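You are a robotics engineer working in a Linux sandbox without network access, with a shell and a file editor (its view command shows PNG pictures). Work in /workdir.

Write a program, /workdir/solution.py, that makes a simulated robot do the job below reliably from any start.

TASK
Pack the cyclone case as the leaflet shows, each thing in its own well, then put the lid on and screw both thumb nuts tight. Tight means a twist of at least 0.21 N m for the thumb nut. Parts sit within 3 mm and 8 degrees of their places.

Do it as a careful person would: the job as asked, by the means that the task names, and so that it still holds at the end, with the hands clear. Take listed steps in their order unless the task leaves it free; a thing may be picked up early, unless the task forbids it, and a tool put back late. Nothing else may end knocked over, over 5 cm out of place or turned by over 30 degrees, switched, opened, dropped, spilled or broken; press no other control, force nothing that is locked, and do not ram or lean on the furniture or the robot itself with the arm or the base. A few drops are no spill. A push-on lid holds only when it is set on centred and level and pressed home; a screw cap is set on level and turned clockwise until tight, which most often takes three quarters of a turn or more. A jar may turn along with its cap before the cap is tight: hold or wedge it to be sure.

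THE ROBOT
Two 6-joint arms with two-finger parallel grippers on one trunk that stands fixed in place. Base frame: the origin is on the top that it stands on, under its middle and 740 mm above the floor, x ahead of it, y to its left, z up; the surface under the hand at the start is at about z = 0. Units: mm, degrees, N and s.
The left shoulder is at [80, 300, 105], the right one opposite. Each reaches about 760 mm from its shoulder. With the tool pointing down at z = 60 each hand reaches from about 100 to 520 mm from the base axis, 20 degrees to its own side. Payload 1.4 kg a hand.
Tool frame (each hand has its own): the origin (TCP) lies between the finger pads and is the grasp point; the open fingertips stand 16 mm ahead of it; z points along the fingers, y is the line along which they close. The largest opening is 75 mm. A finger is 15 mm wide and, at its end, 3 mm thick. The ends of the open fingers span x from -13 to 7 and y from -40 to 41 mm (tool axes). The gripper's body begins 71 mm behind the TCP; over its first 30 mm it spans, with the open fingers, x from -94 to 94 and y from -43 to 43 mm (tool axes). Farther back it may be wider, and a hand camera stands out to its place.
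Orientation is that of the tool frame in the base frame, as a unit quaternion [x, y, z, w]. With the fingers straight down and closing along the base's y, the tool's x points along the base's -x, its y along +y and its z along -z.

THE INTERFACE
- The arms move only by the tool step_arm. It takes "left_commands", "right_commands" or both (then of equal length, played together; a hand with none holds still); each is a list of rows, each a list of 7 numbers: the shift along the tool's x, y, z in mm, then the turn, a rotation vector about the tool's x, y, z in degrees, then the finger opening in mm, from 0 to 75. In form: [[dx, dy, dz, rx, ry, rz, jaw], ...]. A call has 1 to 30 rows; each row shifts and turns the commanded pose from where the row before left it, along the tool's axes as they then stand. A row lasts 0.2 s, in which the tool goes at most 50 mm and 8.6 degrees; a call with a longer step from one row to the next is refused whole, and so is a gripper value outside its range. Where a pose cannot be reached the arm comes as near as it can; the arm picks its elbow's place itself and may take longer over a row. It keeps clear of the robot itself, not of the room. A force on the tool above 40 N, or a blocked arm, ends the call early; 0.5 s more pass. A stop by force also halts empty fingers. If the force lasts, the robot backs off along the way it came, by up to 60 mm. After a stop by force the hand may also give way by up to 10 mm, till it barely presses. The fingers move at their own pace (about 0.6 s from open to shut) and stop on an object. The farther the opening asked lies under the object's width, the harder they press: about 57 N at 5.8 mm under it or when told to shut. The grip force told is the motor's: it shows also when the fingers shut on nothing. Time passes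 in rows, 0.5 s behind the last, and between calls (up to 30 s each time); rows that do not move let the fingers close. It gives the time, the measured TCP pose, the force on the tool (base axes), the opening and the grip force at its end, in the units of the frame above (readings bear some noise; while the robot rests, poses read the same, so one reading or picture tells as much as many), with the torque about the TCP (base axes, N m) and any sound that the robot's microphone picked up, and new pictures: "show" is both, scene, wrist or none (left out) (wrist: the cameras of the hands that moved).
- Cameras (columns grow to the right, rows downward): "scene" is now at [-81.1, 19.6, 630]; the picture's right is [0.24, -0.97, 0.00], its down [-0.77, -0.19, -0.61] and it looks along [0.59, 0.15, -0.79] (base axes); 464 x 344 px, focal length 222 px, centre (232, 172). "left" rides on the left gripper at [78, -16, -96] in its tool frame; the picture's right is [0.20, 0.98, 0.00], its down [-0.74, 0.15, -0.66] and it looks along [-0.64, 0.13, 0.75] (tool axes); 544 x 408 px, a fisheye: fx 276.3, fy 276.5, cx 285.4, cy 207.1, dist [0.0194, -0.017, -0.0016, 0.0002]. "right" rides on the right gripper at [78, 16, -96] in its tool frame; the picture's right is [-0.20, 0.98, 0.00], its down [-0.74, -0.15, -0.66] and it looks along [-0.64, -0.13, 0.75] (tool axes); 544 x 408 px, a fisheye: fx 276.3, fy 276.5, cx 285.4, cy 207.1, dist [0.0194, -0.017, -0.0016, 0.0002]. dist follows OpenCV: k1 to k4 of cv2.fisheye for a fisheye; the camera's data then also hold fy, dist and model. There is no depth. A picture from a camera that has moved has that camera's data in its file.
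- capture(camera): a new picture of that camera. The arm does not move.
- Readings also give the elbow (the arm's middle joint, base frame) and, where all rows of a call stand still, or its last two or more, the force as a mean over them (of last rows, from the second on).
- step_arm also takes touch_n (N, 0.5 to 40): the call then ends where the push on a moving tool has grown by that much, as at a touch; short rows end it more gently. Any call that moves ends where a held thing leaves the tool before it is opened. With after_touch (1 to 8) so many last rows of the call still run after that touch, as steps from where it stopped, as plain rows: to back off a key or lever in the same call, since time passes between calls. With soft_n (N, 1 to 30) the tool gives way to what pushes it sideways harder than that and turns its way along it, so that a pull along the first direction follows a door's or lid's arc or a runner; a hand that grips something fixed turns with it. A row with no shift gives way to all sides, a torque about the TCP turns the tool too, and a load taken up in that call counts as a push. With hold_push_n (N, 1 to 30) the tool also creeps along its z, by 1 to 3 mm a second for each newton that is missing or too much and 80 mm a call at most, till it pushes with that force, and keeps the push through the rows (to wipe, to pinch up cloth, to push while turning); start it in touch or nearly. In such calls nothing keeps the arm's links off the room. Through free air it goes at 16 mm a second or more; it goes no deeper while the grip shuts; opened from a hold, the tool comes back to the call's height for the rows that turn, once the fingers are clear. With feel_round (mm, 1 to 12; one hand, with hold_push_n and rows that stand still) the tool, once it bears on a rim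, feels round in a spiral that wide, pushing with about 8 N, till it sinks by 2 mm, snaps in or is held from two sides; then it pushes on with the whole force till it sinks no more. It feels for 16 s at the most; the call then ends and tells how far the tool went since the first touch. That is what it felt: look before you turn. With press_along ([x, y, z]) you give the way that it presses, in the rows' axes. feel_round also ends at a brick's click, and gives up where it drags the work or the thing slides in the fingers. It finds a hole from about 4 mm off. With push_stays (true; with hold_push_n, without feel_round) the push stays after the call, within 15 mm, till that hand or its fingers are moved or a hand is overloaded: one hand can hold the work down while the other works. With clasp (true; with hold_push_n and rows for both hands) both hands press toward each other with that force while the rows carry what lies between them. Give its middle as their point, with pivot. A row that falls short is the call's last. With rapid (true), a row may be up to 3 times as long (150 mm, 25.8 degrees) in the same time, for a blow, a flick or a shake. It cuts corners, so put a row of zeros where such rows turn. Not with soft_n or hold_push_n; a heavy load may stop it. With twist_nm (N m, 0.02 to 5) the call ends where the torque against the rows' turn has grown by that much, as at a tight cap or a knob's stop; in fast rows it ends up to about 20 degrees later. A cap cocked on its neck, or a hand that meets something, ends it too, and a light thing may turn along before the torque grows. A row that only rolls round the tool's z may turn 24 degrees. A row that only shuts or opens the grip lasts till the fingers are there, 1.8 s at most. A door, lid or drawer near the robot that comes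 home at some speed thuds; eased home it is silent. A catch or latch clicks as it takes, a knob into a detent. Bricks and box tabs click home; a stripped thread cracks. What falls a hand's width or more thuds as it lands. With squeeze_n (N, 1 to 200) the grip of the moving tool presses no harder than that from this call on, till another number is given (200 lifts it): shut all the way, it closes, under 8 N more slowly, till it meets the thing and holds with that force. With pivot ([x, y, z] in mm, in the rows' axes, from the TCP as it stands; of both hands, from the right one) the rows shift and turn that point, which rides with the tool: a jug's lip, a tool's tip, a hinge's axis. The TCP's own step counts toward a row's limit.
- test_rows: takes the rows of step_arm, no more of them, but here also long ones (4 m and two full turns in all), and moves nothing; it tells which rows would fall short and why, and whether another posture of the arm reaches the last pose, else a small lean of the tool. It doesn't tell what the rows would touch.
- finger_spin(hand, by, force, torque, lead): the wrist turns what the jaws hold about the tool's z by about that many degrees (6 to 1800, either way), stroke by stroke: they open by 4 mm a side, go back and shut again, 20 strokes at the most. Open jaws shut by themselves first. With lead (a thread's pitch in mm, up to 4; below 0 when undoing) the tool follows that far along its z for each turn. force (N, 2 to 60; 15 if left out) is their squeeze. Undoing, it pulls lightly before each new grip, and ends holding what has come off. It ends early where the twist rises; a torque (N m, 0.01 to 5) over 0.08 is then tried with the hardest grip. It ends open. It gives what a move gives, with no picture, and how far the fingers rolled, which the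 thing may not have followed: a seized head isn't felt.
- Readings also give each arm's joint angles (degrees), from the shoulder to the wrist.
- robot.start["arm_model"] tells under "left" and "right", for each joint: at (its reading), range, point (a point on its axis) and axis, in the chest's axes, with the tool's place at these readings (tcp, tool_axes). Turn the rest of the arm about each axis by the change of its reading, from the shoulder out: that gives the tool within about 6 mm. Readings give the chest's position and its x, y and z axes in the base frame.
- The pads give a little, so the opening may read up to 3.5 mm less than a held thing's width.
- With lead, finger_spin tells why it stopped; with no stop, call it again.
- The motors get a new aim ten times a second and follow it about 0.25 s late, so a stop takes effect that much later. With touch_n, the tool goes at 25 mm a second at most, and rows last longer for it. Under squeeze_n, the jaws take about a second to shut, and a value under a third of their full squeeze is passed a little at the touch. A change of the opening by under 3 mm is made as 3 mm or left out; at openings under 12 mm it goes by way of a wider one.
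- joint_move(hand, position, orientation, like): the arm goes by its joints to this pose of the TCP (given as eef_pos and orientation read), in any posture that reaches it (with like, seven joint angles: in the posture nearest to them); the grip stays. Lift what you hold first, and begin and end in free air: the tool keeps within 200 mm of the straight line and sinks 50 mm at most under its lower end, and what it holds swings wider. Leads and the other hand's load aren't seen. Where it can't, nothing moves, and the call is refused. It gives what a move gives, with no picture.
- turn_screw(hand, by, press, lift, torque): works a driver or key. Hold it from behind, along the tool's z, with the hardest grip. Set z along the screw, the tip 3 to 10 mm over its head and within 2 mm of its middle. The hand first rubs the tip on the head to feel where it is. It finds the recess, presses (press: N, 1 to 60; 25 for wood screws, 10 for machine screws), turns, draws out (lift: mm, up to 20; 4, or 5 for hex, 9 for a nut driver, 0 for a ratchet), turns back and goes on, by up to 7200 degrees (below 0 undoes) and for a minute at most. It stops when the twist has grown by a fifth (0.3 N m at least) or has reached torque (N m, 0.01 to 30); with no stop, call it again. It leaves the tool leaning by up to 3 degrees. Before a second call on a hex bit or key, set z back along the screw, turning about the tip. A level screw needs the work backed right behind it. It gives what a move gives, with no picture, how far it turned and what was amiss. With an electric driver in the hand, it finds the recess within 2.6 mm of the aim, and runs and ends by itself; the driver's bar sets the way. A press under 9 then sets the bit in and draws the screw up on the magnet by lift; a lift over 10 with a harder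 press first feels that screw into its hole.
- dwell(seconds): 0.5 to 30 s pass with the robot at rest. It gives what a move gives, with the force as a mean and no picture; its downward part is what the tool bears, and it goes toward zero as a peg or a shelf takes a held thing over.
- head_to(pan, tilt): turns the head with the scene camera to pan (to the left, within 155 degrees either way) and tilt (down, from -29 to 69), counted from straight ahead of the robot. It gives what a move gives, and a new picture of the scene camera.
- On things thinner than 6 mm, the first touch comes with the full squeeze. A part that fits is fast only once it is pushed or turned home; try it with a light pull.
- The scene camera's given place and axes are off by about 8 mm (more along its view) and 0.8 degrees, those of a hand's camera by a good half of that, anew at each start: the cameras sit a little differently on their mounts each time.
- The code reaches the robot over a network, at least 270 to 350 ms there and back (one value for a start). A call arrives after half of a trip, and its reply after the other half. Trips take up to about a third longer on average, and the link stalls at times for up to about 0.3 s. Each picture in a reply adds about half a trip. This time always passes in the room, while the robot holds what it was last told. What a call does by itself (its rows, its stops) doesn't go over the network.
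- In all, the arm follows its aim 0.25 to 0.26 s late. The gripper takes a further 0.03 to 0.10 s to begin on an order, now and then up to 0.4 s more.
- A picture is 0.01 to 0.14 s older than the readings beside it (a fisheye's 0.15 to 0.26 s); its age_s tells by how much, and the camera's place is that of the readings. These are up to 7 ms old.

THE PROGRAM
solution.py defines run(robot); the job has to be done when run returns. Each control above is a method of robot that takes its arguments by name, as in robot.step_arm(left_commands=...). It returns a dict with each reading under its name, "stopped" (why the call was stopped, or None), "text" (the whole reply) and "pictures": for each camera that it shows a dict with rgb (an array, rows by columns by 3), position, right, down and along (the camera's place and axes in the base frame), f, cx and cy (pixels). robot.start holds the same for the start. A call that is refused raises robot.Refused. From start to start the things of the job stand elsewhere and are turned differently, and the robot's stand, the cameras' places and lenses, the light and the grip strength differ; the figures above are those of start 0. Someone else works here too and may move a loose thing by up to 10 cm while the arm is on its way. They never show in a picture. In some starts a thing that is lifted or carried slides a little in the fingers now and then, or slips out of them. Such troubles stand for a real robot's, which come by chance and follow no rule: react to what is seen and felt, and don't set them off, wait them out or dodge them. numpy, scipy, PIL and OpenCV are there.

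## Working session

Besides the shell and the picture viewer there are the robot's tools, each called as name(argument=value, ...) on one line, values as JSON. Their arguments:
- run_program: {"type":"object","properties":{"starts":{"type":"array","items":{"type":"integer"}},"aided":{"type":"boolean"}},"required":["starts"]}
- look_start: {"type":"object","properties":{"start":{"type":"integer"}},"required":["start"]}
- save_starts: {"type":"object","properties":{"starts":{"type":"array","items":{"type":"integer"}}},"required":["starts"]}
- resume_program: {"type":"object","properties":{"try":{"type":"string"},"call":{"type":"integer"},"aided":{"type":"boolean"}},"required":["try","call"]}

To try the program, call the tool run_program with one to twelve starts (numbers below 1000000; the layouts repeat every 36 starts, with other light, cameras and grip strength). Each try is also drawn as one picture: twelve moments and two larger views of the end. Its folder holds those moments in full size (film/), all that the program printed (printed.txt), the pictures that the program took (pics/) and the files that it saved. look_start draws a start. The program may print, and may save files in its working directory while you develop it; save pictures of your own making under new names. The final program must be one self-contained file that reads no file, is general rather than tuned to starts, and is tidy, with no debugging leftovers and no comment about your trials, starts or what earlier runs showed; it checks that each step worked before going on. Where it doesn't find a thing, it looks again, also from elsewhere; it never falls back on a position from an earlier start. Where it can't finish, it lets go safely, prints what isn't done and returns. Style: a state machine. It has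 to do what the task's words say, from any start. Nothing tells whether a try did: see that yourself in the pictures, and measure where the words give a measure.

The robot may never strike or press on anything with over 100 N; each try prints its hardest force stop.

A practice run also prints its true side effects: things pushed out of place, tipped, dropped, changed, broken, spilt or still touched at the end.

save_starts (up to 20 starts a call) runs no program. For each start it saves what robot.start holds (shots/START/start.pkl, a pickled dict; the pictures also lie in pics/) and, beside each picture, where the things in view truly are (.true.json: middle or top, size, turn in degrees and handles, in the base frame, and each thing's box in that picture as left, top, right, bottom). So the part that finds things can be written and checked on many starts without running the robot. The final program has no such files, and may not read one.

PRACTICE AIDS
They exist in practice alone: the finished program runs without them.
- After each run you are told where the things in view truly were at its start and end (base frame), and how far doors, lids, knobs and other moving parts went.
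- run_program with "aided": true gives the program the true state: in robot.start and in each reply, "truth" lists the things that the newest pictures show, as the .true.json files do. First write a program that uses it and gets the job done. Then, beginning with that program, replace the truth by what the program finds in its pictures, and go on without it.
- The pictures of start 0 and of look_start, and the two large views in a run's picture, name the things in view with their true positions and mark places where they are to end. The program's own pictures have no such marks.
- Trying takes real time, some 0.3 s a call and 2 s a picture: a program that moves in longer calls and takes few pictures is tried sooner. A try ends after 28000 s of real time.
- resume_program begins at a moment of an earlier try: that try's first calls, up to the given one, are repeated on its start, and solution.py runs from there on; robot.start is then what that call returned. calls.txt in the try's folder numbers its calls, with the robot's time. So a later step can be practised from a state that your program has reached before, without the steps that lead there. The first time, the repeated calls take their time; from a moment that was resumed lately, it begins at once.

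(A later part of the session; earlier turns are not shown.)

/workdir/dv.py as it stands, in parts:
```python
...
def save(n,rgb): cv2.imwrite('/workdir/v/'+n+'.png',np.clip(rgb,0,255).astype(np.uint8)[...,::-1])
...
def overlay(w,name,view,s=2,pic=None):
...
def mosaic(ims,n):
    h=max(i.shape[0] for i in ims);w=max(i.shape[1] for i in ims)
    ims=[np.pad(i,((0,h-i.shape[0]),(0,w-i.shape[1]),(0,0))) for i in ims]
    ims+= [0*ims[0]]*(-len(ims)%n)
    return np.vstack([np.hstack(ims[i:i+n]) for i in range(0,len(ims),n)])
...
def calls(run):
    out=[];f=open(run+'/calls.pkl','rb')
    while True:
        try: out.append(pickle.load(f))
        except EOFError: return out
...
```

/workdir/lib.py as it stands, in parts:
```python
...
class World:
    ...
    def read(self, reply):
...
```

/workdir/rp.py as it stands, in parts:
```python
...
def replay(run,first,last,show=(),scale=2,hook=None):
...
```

View /workdir/v/o.png

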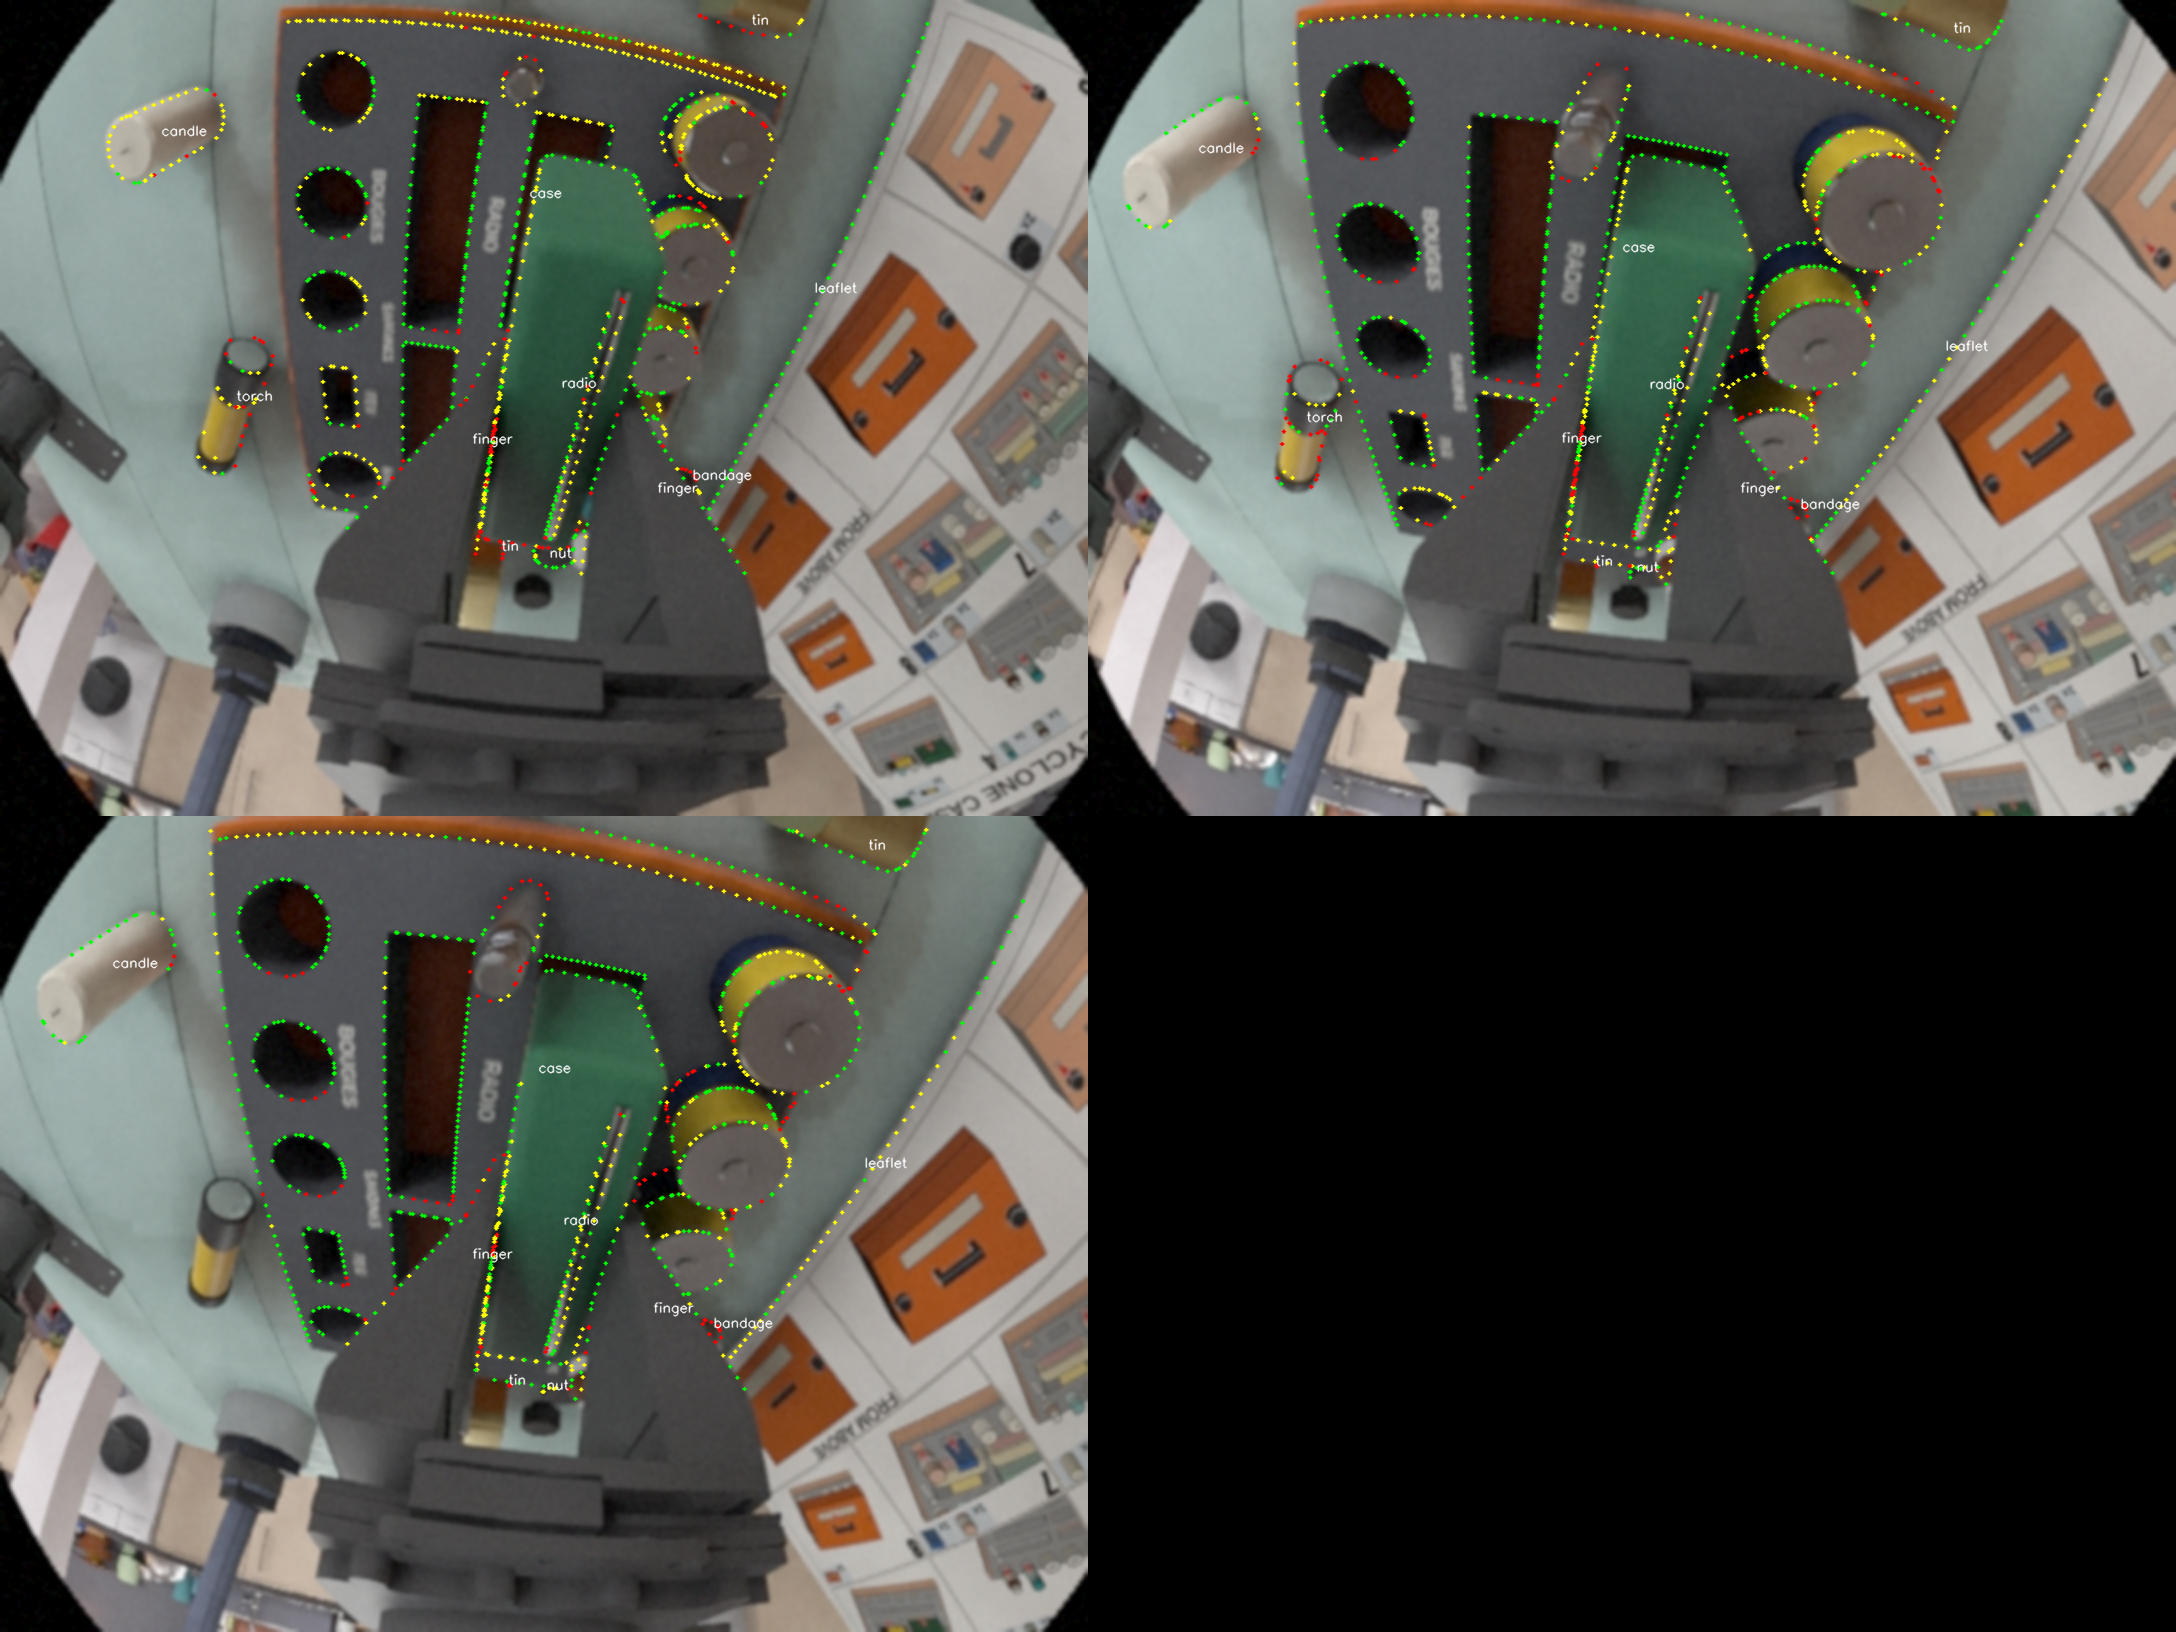

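```bash
cd /workdir && sed -n '/^\[7[0-9] /,$p' runs/025_start9/log.txt | cut -c1-170 | grep -v "reach \[" | head -90
```

```text
[70 168]    look battery held fit 3.0 67/81 err [0.6 0.2 -1.0] tilt 0/0
[72 171]    lower 45 foot [-0.9 -0.1 47.6] tilt 0.1 F [-2 -1 -2]
[73 172]    lower 28 foot [-1.8 0.8 39.6] tilt 0.8 F [4 3 5]
[74 173]    lower 47 foot [0.4 0.0 46.1] tilt 0.2 F [7 5 2]
[75 174]    look battery held fit 2.8 62/75 err [0.7 -0.3 -1.6] tilt 0/0
[76 176]    lower 45 foot [1.2 0.0 44.9] tilt 0.2 F [-0 -1 -1]
[77 177]    lower 28 foot [-0.5 0.1 29.8] tilt 0.2 F [6 5 2]
[77 177] fit > sink  cpu 1
[78 179]    lower 13 foot [1.5 0.7 12.5] tilt 0.2 F [-3 -2 -1]
[78 179] sink > release  cpu 0
[81 183]    look battery loose fit 3.3 44/60 err [-0.5 -0.1 -1.6] tilt 1/0
[81 183] release > choose  cpu 1
[81 183] choose > approach battery right cost 10 lean 30 open 55 at [328 -213 29] -> (-68, 71) cpu 2
[83 191]    look battery loose fit 1.7 72/89 err [0.5 -0.1 -1.5] tilt 0/0
[85 194]    look battery loose fit 1.9 80/94 err [-0.3 -3.4 -1.2] tilt 0/0
[86 196] approach > grip  cpu 1
[87 198] grip > lift 32.2 cpu 0
[88 200] SETBACK lift Setback('stopped in row 4 (right hand): the held thing left the tool; the commanded pose is now the measured one')
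[88 200] lift > recover  cpu 0
[91 204]    look battery loose fit 1.1 52/66 err [-1.0 -1.9 -0.3] tilt 90/90 +battery[303 -254 16]
[91 204] recover > choose  cpu 1
[91 204] choose > survey  cpu 0
[93 209]    look 
[93 209] survey > survey  cpu 0
[93 209] survey > choose  cpu 0
[93 209] choose > approach battery left cost 10 lean 25 open 47 at [337 -147 29] -> (-112, 71) cpu 1
[96 221]    look battery loose fit 1.3 68/83 err [0.1 -1.4 -1.1] tilt 0/0
[98 224]    look battery loose fit 1.9 81/96 err [0.2 -1.1 -1.1] tilt 0/0
[99 226] approach > grip  cpu 1
[100 227] grip > lift 32.2 cpu 0
[102 230]    look battery held fit 2.3 80/88 err [-0.7 -0.8 -0.5] tilt 2/2
[102 230] lift > carry  cpu 1
[104 237]    look battery held fit 2.0 73/83 err [-0.1 0.0 -1.3] tilt 6/6
[104 237] carry > fit  cpu 0
[105 239]    lower 47 foot [-0.3 0.2 50.3] tilt 0.4 F [1 -1 2]
[106 240]    look battery held fit 2.5 74/82 err [-0.5 0.1 -1.0] tilt 0/1
[108 242]    lower 45 foot [0.6 0.5 45.5] tilt 0.1 F [2 -1 0]
[109 244]    lower 28 foot [1.5 -0.2 29.3] tilt 0.1 F [-4 2 -1]
[109 244] fit > sink  cpu 1
[110 245]    lower 13 foot [0.6 0.3 14.4] tilt 0.3 F [2 -1 2]
[110 245] sink > release  cpu 0
[113 249]    look battery loose fit 3.0 62/70 err [-0.1 0.1 -1.5] tilt 0/0
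[113 249] release > choose  cpu 0
[113 249] choose > approach battery right cost 30 lean 35 open 55 at [304 -255 17] -> table[120 -100 0] cpu 0
[116 259]    look battery loose fit 2.1 42/52 err [-0.1 0.1 0.2] tilt 90/90
[118 262]    look battery loose fit 2.4 58/68 err [-0.1 0.0 0.2] tilt 90/90
[119 264] approach > grip  cpu 1
[120 266] grip > lift 32.2 cpu 0
[122 268]    look battery held fit 2.3 57/63 err [-0.6 -0.0 1.0] tilt 89/90
[122 268] lift > carry  cpu 0
[125 280]    look battery held fit 2.1 52/63 err [-0.2 -1.2 -1.0] tilt 2/2
[125 280] carry > set_down  cpu 1
[127 284] set_down > release  cpu 0
[130 288]    look battery loose fit 0.5 35/48 err [-1.9 -2.2 -1.5] tilt 0/0
[130 288] release > choose  cpu 1
[130 288] choose > approach battery left cost 12 lean 0 open 55 at [119 -99 29] -> (-68, 71) cpu 1
[133 303]    look battery loose fit 1.5 72/93 err [-0.6 -0.9 -1.2] tilt 0/0
[135 306]    look battery loose fit 1.1 78/102 err [-0.4 -0.9 -1.2] tilt 0/0
[136 308] approach > grip  cpu 1
[137 309] grip > lift 31.8 cpu 0
[138 312] SETBACK lift Setback('stopped in row 4 (left hand): the held thing left the tool; the commanded pose is now the measured one')
[138 312] lift > recover  cpu 0
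[141 315]    look battery loose fit 0.9 48/65 err [-1.1 -0.7 -0.3] tilt 90/90 +battery[126 -148 16]
[141 315] recover > choose  cpu 1
[141 315] choose > survey  cpu 0
[144 326]    look 
[144 326] survey > survey  cpu 1
[144 326] survey > choose  cpu 0
[147 337]    look 
[147 337] choose > choose  cpu 2
[150 348]    look 
[150 348] choose > choose  cpu 1
[153 359]    look 
[153 359] choose > choose  cpu 1
[153 359] choose > finish  cpu 0
[156 370] finish > None  cpu 0
```

```bash
cd /workdir && cat > t1.py <<'E'
import dv,glob,numpy as np
for d in sorted(glob.glob('runs/025_*')):
    C=dv.calls(d);last={};print(d)
    prev=None
    for i,(n,k,r) in enumerate(C):
        if r['stopped'] and 'torque grew' not in r['stopped']: print('  ',i,r['stopped'][:150],{a:b for a,b in k.items() if 'commands' not in a},r['left_contact_force'],r['right_contact_force'])
        c=[t for t in r.get('truth') or [] if t['name']=='cyclone case']
        if c:
            p=np.r_[c[0]['centre'][:2],c[0]['yaw']]
            if prev is None: prev=p
            if abs(p-prev).max()>1.5: print('   case moved',i,prev,p);prev=p
E
python t1.py | cut -c1-260; sed -n '/^\[70[0-9] /,$p' runs/025_start3/log.txt | cut -c1-200
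```

```text
runs/025_start10
runs/025_start3
   645 stopped in row 1 (right hand): the force on the tool passed its limit at 40 N (the readings are from after the stop); the commanded pose is now the me {} [0.4, -0.3, 1.7] [1.2, 0.0, 1.1]
runs/025_start4
   case moved 234 [350. 220. -90.] [353. 222. -89.]
runs/025_start5
runs/025_start6
   72 stopped in row 4 (left hand): the held thing left the tool; the commanded pose is now the measured one {} [0.1, -0.5, 0.4] [0.5, 0.0, 0.2]
   339 stopped in row 1 (left hand): it sank and bears again, or is held from two sides; the commanded pose is now the measured one {'hold_push_n': 4, 'feel_round': 5, 'press_along': [0.005509363668307387, 0.009054583169769596, 0.9999438291402131]} [-1.0, 0.0,
   496 stopped in row 1 (left hand): it sank and bears again, or is held from two sides; the commanded pose is now the measured one {'hold_push_n': 4, 'feel_round': 5, 'press_along': [0.510412329680082, 0.001674407975213339, 0.8599281656443659]} [0.1, -0.5, 0.
runs/025_start7
runs/025_start8
runs/025_start9
   88 stopped in row 4 (right hand): the held thing left the tool; the commanded pose is now the measured one {} [-0.5, -0.1, 0.5] [0.3, -0.4, 0.5]
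   138 stopped in row 4 (left hand): the held thing left the tool; the commanded pose is now the measured one {} [0.2, -0.4, 0.0] [0.3, 0.6, -0.1]
[701 1653] screw > screw [-30 160] ([0.18, 0.35, 0.08], [-0.4, 2.6, 0.6], False) None cpu 0
[706 1669] screw > tighten [-30 160] ([-0.12, 0.3, -0.07], [2.2, 0.2, 0.7], True) None cpu 0
[721 1693]    look nut loose fit 2.1 39/56 
[721 1693]    torques [0.02, 0.23, 0.37, 0.38, 0.38, 0.46, 0.45, 0.49, 0.53, 0.07] None
[721 1693] tighten > choose  cpu 0
[721 1693] choose > finish  cpu 0
[723 1699] finish > None  cpu 0
```

```bash
cd /workdir && sed -n '/^\[62[0-9] /,/^\[66[0-9] /p' runs/025_start3/log.txt | cut -c1-200 | head -40; python - <<'E'
import dv
C=dv.calls('runs/025_start3')
for i in (643,644,645,646,647,716,717,718):
    n,k,r=C[i];print(i,{a:(b if 'commands' not in a else [[round(x,1) for x in row] for row in b[:3]]) for a,b in k.items()},r['right_eef_pos'],r['right_width'],r['right_contact_force'],r['right_moment'],r['stopped'])
C=dv.calls('runs/025_start4')
for i in (231,232,233,234,235):
    n,k,r=C[i];print(i,{a:(b if 'commands' not in a else [[round(x,1) for x in row] for row in b[:4]]) for a,b in k.items()},r['left_eef_pos'],r['left_width'],r['left_contact_force'],r['left_moment'],r['t'])
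E
```

```text
[622 1399]    look nut loose fit 2.6 32/55 
[622 1399]    torques [0.1, 0.2, 0.39, 0.38, 0.41, 0.41, 0.55, 0.43, 0.4, 0.46, 0.44, 0.49, 0.56] None
[622 1399] tighten > choose  cpu 0
[622 1399] choose > approach nut right cost 9 lean 15 open 54 at [315 -387 10] -> (-122.0, 0) cpu 0
[624 1404]    look nut loose fit 2.9 46/57 
[625 1406]    reach [0.1 -0.1 -0.4 -0.9 0.6 -0.3]
[626 1407]    look nut loose fit 3.2 39/50 
[627 1409]    reach [0.1 -0.2 -0.2 -0.2 0.7 0.6]
[627 1409] approach > grip  cpu 0
[628 1410] grip > lift 30.4 cpu 0
[630 1413]    look nut held fit 2.7 30/38 
[630 1413] lift > carry  cpu 0
[632 1418]    look nut held fit 1.9 18/37 
[632 1418] carry > fit  cpu 0
[633 1420]    lower 109 foot [0.5 -1.3 107.1] tilt 0.1 F [3 4 3]
[634 1420]    look nut held fit 2.2 20/36 
[636 1423]    lower 107 foot [2.3 -1.7 104.1] tilt 0.7 F [3 6 2]
[637 1424]    lower 90 foot [1.0 -1.2 101.4] tilt 0.6 F [4 4 6]
[638 1426]    lower 109 foot [-0.3 -0.8 108.7] tilt 0.2 F [2 1 1]
[639 1427]    look nut held fit 1.9 16/31 
[640 1428]    lower 90 foot [-0.4 0.4 100.9] tilt 1.5 F [-0 1 4]
[641 1429]    lower 109 foot [0.3 -0.4 108.5] tilt 0.7 F [-6 -6 -4]
[642 1430]    look nut held fit 2.1 18/38 
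[643 1432]    lower 90 foot [-0.7 0.4 100.1] tilt 1.5 F [-2 -2 1]
[644 1449] fit > release  cpu 1
[647 1453]    look nut loose fit 2.5 36/50 
[647 1453] release > choose  cpu 0
[647 1453] choose > approach nut left cost 20 lean 10 open 54 at [357 42 106] -> (-122.0, 0) cpu 0
[650 1464]    look nut loose fit 2.6 37/55 
[651 1465]    reach [0.3 -0.2 0.2 0.5 0.8 1.3]
[652 1466]    look nut loose fit 2.2 37/57 
[653 1468]    reach [-0.3 -0.4 0.2 1.0 0.4 3.0]
[653 1468] approach > screw  cpu 0
[657 1480] screw > screw [-30 160] ([-0.21, -0.42, 0.11], [4.3, -3.1, 2.2], False) None cpu 0
[661 1497] screw > screw [-30 160] ([0.16, 0.31, 0.09], [2.5, -0.2, 0.8], False) None cpu 0
643 {'right_commands': [[2.0, -0.1, 9.3, -0.2, -0.1, -0.3, 0.0], [1.9, -0.3, 8.1, 0.0, 0.2, -0.0, 0.0]]} [352.3, 36.0, 119.9] 30.4 [-1.9, -2.5, 1.3] [0.03, -0.01, -0.05] None
644 {'right_commands': [[0.0, 0.0, 0.0, 0.0, 0.0, 0.0, 0.0]], 'hold_push_n': 4, 'feel_round': 5, 'press_along': [0.264630588366693, -0.0019730156526472403, 0.9643478412429471]} [349.3, 37.7, 113.8] 30.4 [-2.7, -6.3, 4.5] [0.39, 0.15, 0.07] None
645 {'right_commands': [[0.0, 0.0, 0.0, 0.0, 0.0, 0.0, 39.9]]} [348.0, 39.3, 105.4] 40.3 [1.2, 0.0, 1.1] [0.03, 0.12, 0.02] stopped in row 1 (right hand): the force on the tool passed its limit at 40 N (the readings are from after the stop); the commanded pose is now the measured one
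646 {'right_commands': [[-4.6, -1.3, -16.0, 0.0, 0.2, 0.3, 39.9], [-4.3, -0.2, -17.9, 0.0, -0.1, -0.0, 39.9]]} [349.2, 38.1, 141.8] 40.6 [-6.6, -8.7, -4.9] [0.05, -0.02, -0.03] None
647 {'right_commands': [[0.0, 0.0, 0.0, 0.0, 0.0, 0.0, 39.9]], 'show': 'wrist'} [348.9, 38.5, 141.9] 40.6 [-4.4, -4.7, -3.4] [0.03, -0.01, 0.0] None
716 {'left_commands': [[-0.0, 0.0, 0.0, 0.3, -0.0, 1.5, 0.0], [0.0, 0.0, 0.0, 0.0, 0.0, 0.0, 0.0], [0.0, 0.0, 0.0, 0.0, 0.0, 0.0, 0.0]]} [130.6, -490.0, 236.7] 40.6 [0.1, 0.7, -0.8] [-0.04, -0.02, 0.03] None
717 {'left_commands': [[-0.0, 0.0, 0.0, 0.3, -0.0, 1.5, 0.0], [0.0, 0.0, 0.0, 0.0, 0.0, 0.0, 0.0], [0.0, 0.0, 0.0, 0.0, 0.0, 0.0, 0.0]]} [130.6, -490.1, 236.7] 40.6 [0.4, 0.9, -0.7] [-0.01, 0.0, 0.03] None
718 {'left_commands': [[0.0, 0.0, 0.0, 0.0, 0.0, 0.0, 54.0]]} [130.6, -490.1, 236.7] 40.6 [-0.6, 0.3, 0.0] [0.02, -0.01, -0.02] None
231 {'left_commands': [[-1.9, 3.8, 16.5, -1.5, -0.4, 0.3, 0.0], [-0.8, -0.5, 8.0, 0.1, 0.0, 0.1, 0.0]]} [374.1, 161.8, 57.5] 23.8 [0.5, -0.5, 1.4] [0.07, 0.05, 0.04] 514.0
232 {'left_commands': [[1.3, -0.8, -5.2, 1.0, 0.1, -0.2, 0.0]]} [373.5, 161.5, 55.8] 23.8 [0.4, -0.4, -0.8] [0.0, 0.01, -0.01] 515.1
233 {'left_commands': [[0.0, 0.0, 0.0, 0.0, 0.0, 0.0, 33.3]]} [373.1, 161.7, 56.0] 25.2 [1.9, -1.6, -0.1] [0.03, 0.14, -0.02] 521.0
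234 {'left_commands': [[-0.2, -0.8, -27.4, 0.2, 0.1, 0.3, 33.3], [0.6, -0.1, -22.6, 0.0, 0.0, -0.0, 33.3], [0.6, -0.1, -22.6, 0.0, 0.0, -0.0, 33.3]]} [374.5, 166.5, 111.4] 33.8 [2.2, 0.2, -1.9] [0.11, 0.01, -0.09] 522.5
235 {'left_commands': [[0.0, 0.0, 0.0, 0.0, 0.0, 0.0, 33.3]], 'show': 'wrist'} [374.2, 164.7, 121.3] 33.8 [0.0, 0.1, -3.3] [0.06, -0.05, 0.0] 523.7
```

```bash
cd /workdir && grep -B3 "show clearly" runs/025_start[456]/log.txt | grep -v "^--" | cut -c15-170 | grep -E "look|choose >" ; sed -n '/^\[19[0-9] /,/^\[24[0-9] /p' runs/025_start6/log.txt | cut -c1-150 | grep -v "recover\|approach >" | head -40
```

```text
4/log.txt-[56 162] choose > approach battery left cost 6 lean 0 open 55 at [317 53 29] -> (-68, 71) cpu 3
4/log.txt-[59 176]    look battery loose fit 0.4 50/89 err [0.1 0.3 -1.6] tilt 0/0
4/log.txt-[85 231] choose > approach battery left cost 12 lean 5 open 55 at [317 53 29] -> (-24, 71) cpu 2
4/log.txt-[87 241]    look battery loose fit 0.4 60/90 err [-0.0 0.2 -1.5] tilt 0/0
5/log.txt-[149 403] choose > approach flask left cost 10 lean 25 open 39 at [547 90 32] -> (107, 71) cpu 1
5/log.txt-[151 409]    look flask loose fit 0.2 34/63 err [0.1 0.8 -0.7] tilt 0/0
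5/log.txt-[154 413] choose > approach flask left cost 18 lean 30 open 39 at [546 91 32] -> (107, 71) cpu 1
5/log.txt-[156 417]    look flask loose fit 0.5 34/55 err [0.3 0.8 -0.7] tilt 0/0
6/log.txt-[197 457] choose > approach flask left cost 36 lean 65 open 39 at [746 246 33] -> (107, 71) cpu 0
6/log.txt-[199 465]    look flask loose fit 3.6 3/3 err [0.3 0.7 -0.8] tilt 0/0
6/log.txt-[204 473]    look flask loose fit 3.1 13/14 err [0.3 0.7 -0.8] tilt 0/0
6/log.txt-[206 476]    look flask loose fit 0.5 80/112 err [0.3 0.7 -0.8] tilt 0/0
6/log.txt-[457 988]    look matchbox loose fit 1.6 37/50 err [-0.4 0.6 0.1] tilt 0/0
6/log.txt-[460 993]    look matchbox loose fit 0.9 37/63 err [-0.4 0.6 0.1] tilt 0/0
6/log.txt-[466 1004]    look matchbox loose fit 1.3 35/51 err [-0.4 0.6 0.0] tilt 0/0
6/log.txt-[468 1008]    look matchbox loose fit 1.0 36/62 err [-0.4 0.6 0.0] tilt 0/0
[190 448]    look tube held fit 3.3 68/75 err [-0.3 -0.3 0.2] tilt 0/0
[192 450]    lower 45 foot [-0.2 0.7 44.6] tilt 0.1 F [3 -3 1]
[193 452]    lower 28 foot [-0.6 -0.3 27.0] tilt 0.3 F [4 -4 2]
[193 452] fit > sink  cpu 0
[194 453]    lower 13 foot [0.5 0.6 14.1] tilt 0.1 F [7 -6 2]
[194 453] sink > release  cpu 0
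[197 457]    look tube loose fit 3.8 28/31 err [0.5 0.1 0.1] tilt 1/0
[197 457] release > choose  cpu 0
[197 457] choose > approach flask left cost 36 lean 65 open 39 at [746 246 33] -> (107, 71) cpu 0
[199 465]    look flask loose fit 3.6 3/3 err [0.3 0.7 -0.8] tilt 0/0
[199 465] SETBACK approach Setback("the flask doesn't show clearly")
[202 469]    look flask loose fit 3.4 11/12 err [0.3 0.7 -0.8] tilt 0/0
[202 469] choose > approach flask left cost 45 lean 65 open 39 at [746 246 33] -> (107, 71) cpu 0
[204 473]    look flask loose fit 3.1 13/14 err [0.3 0.7 -0.8] tilt 0/0
[205 475]    reach [-0.2 -0.6 0.0 1.2 0.5 3.6]
[206 476]    look flask loose fit 0.5 80/112 err [0.3 0.7 -0.8] tilt 0/0
[206 476] SETBACK approach Setback("the flask doesn't show clearly")
[210 482]    look flask loose fit 1.6 56/68 err [0.2 0.7 -0.8] tilt 0/0
[210 482] choose > approach flask left cost 48 lean 65 open 39 at [746 246 33] -> (107, 71) cpu 0
[212 486]    look flask loose fit 2.8 16/17 err [0.2 0.7 -0.8] tilt 0/0
[213 488]    reach [0.0 -0.2 -0.2 0.7 -0.9 0.1]
[214 489]    look flask loose fit 0.7 81/110 err [0.2 0.7 -0.8] tilt 0/0
[216 492]    reach [-0.1 -0.8 -0.0 0.7 0.3 7.1]
[216 492] SETBACK approach Setback("the hand didn't get to the flask")
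[220 498]    look flask loose fit 2.3 54/66 err [0.2 0.7 -0.8] tilt 0/0
[220 498] choose > approach flask left cost 58 lean 65 open 39 at [746 246 33] -> (107, 71) cpu 0
[222 502]    look flask loose fit 3.5 6/6 err [0.2 0.7 -0.8] tilt 0/0
[223 504]    reach [0.1 0.1 -0.1 0.1 -1.2 -4.6]
[224 505]    look flask loose fit 0.9 88/112 err [0.2 0.7 -0.8] tilt 0/0
[226 508]    reach [0.0 -0.6 0.2 0.2 0.7 6.6]
[226 508] SETBACK approach Setback("the hand didn't get to the flask")
[230 514]    look flask loose fit 2.7 30/41 err [0.2 0.7 -0.8] tilt 0/0
[230 514] choose > approach flask left cost 70 lean 65 open 39 at [746 246 33] -> (107, 71) cpu 0
[232 518]    look flask loose fit 2.6 14/15 err [0.2 0.7 -0.8] tilt 0/0
[233 520]    reach [0.1 -0.2 -0.1 2.0 -0.4 -0.2]
[234 521]    look flask loose fit 0.4 82/109 err [0.2 0.7 -0.8] tilt 0/0
[236 524]    reach [-0.0 -0.2 -0.1 -1.2 1.2 0.1]
[237 526] grip > lift 16.0 cpu 0
[239 528]    look flask held fit 1.2 70/118 err [2.3 2.2 0.4] tilt 4/1
[239 528] lift > carry  cpu 0
```

```bash
cd /workdir && cat > vv.py <<'E'
"""python vv.py run:call ... : overlays at these calls (replayed from the nearest checkpoint)."""
import sys
args=sys.argv[1:];exec(open('rp.py').read())
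def log(*a): pass
ims=[]
for a in args:
    run,call=a.split(':');call=int(call);run=glob.glob('runs/'+run)[0]
    first=max([int(os.path.basename(f)[3:7]) for f in glob.glob(run+'/ck_*') if int(os.path.basename(f)[3:7])<call])
    def hook(job,n,name,v):
        if n==call: ims.append(dv.overlay(job.world,name,v,2 if len(args)<5 else 1,np.uint8(v.rgb)))
    replay(run,first,call,hook=hook)
dv.save('o',dv.mosaic(ims,2 if len(args)<5 else 3))
E
python vv.py 025_start4:59 025_start5:151 025_start6:460 025_start6:199
```

```text
(no output)
```

View /workdir/v/o.png

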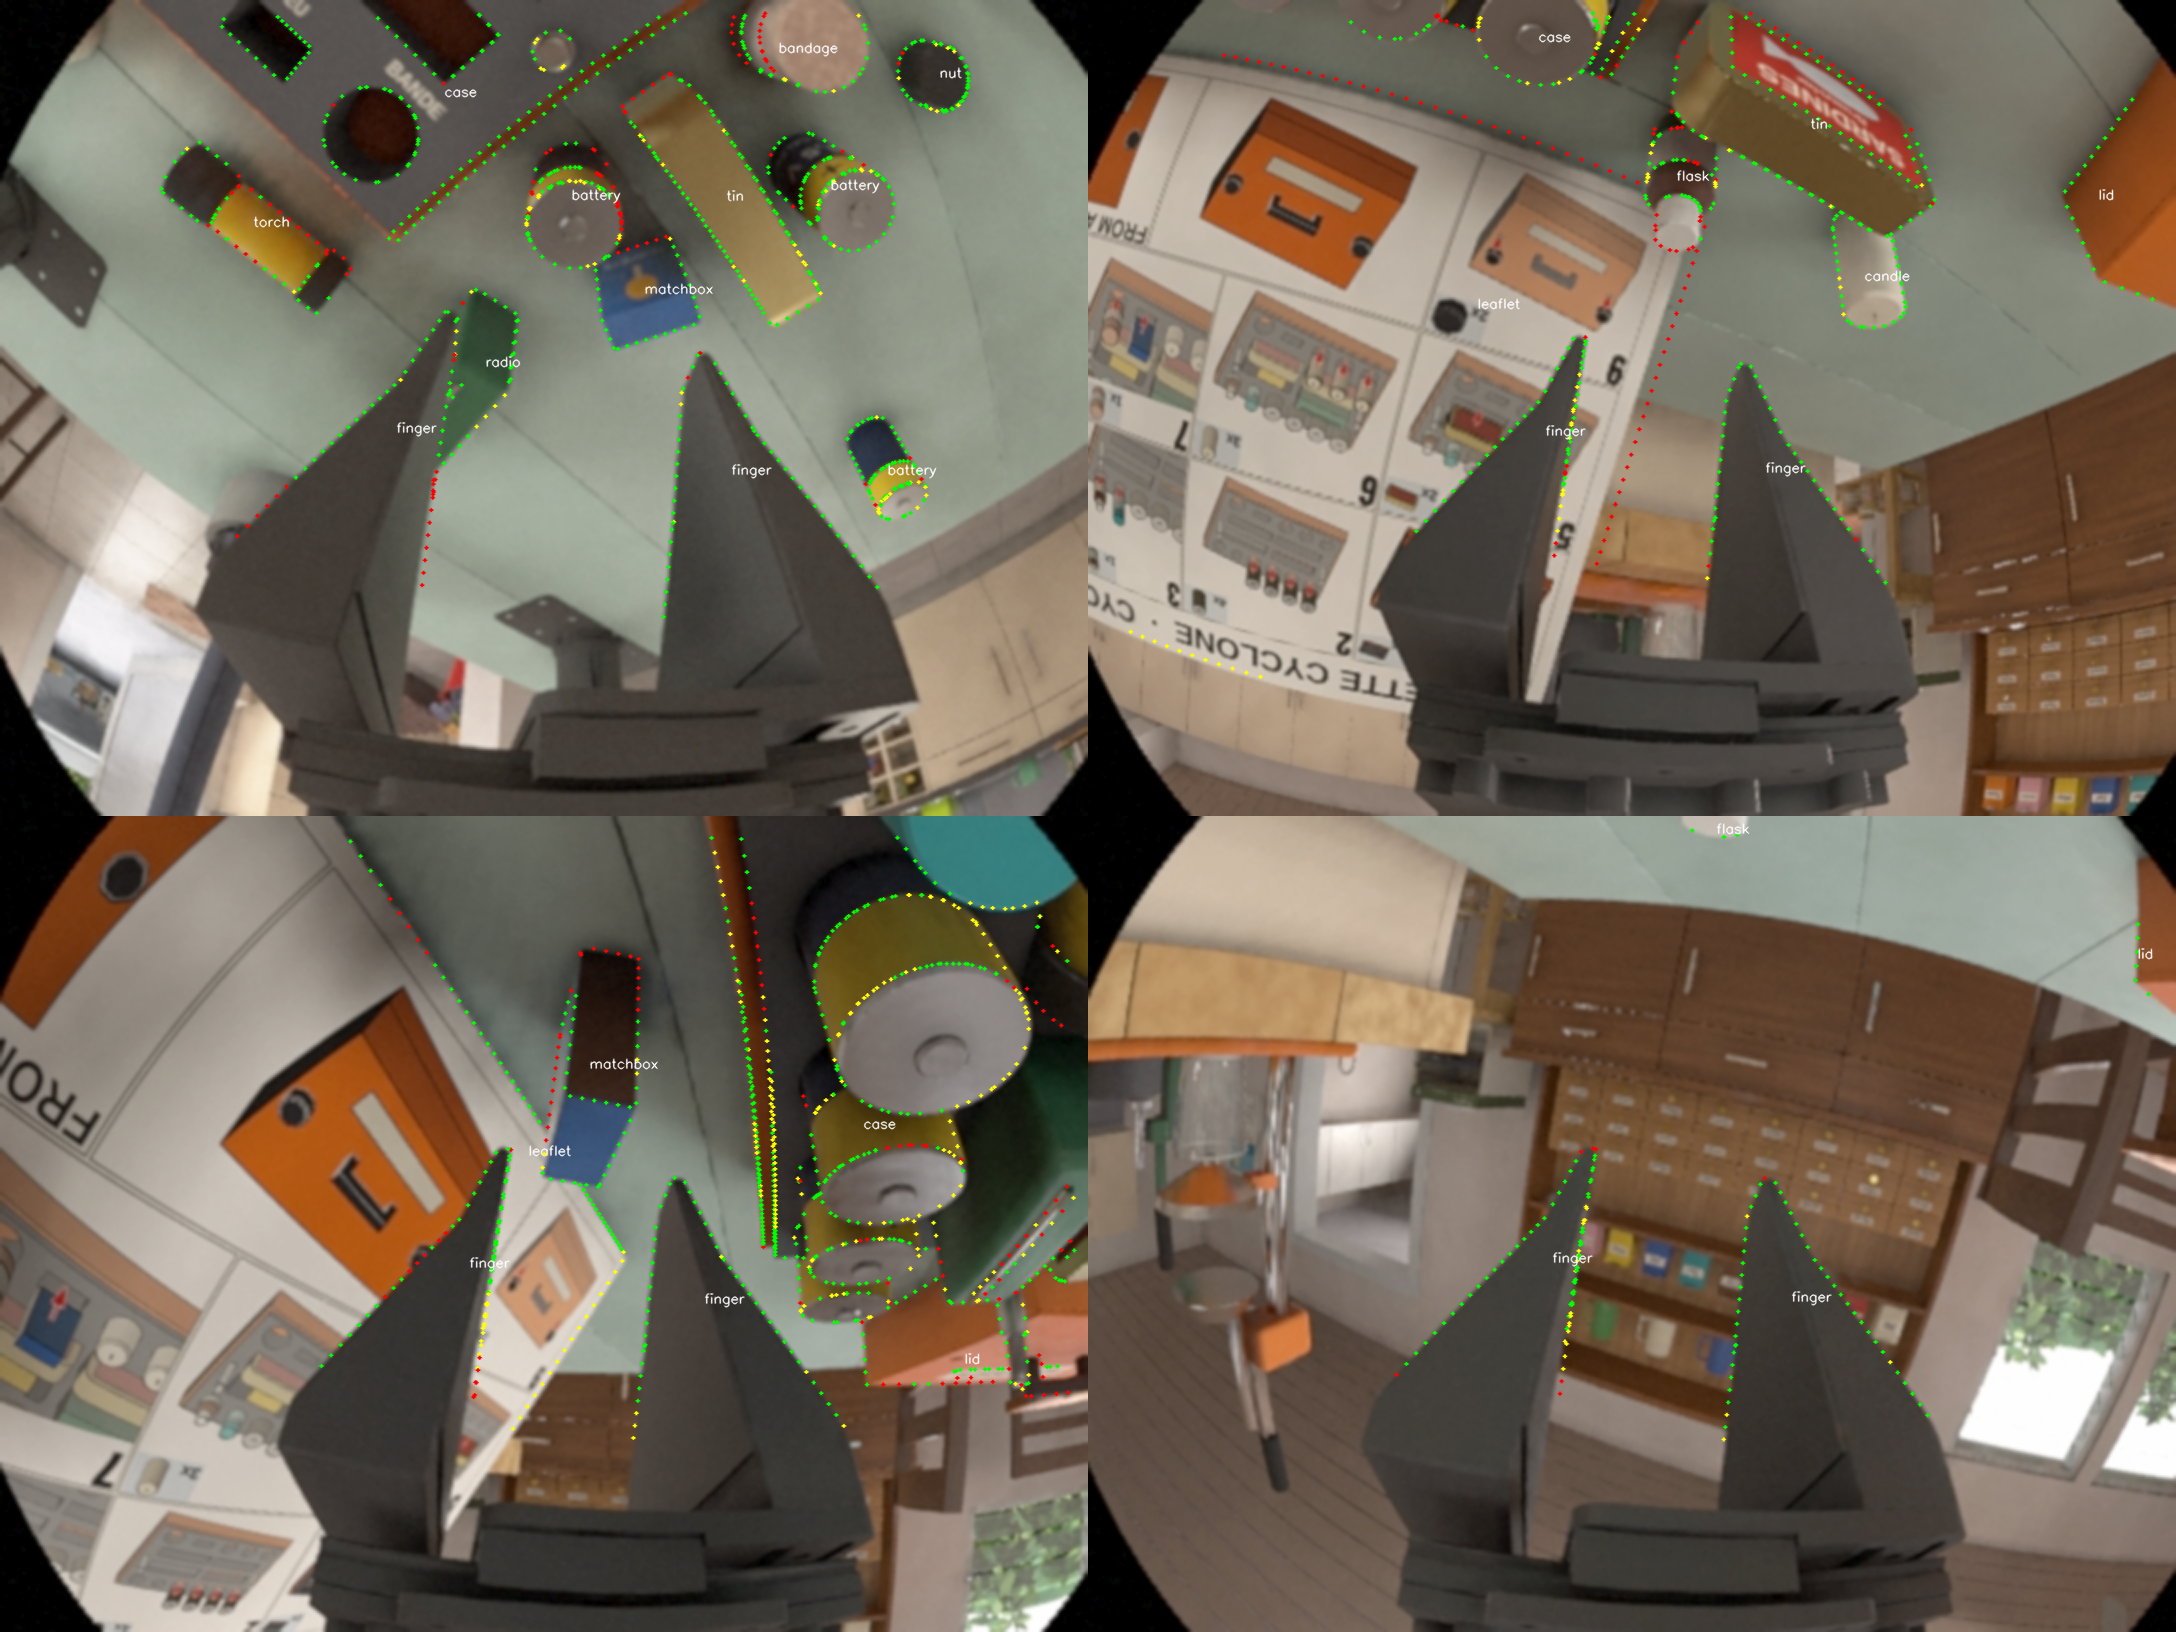

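```bash
cd /workdir && wc -l src/*.py
```

```text
   156 src/a_geom.py
    28 src/b_colours.py
   132 src/b_model.py
   128 src/b_zkit.py
   682 src/c_vision.py
   242 src/d_move.py
   196 src/d_plan.py
   512 src/e_job.py
  2076 total
```

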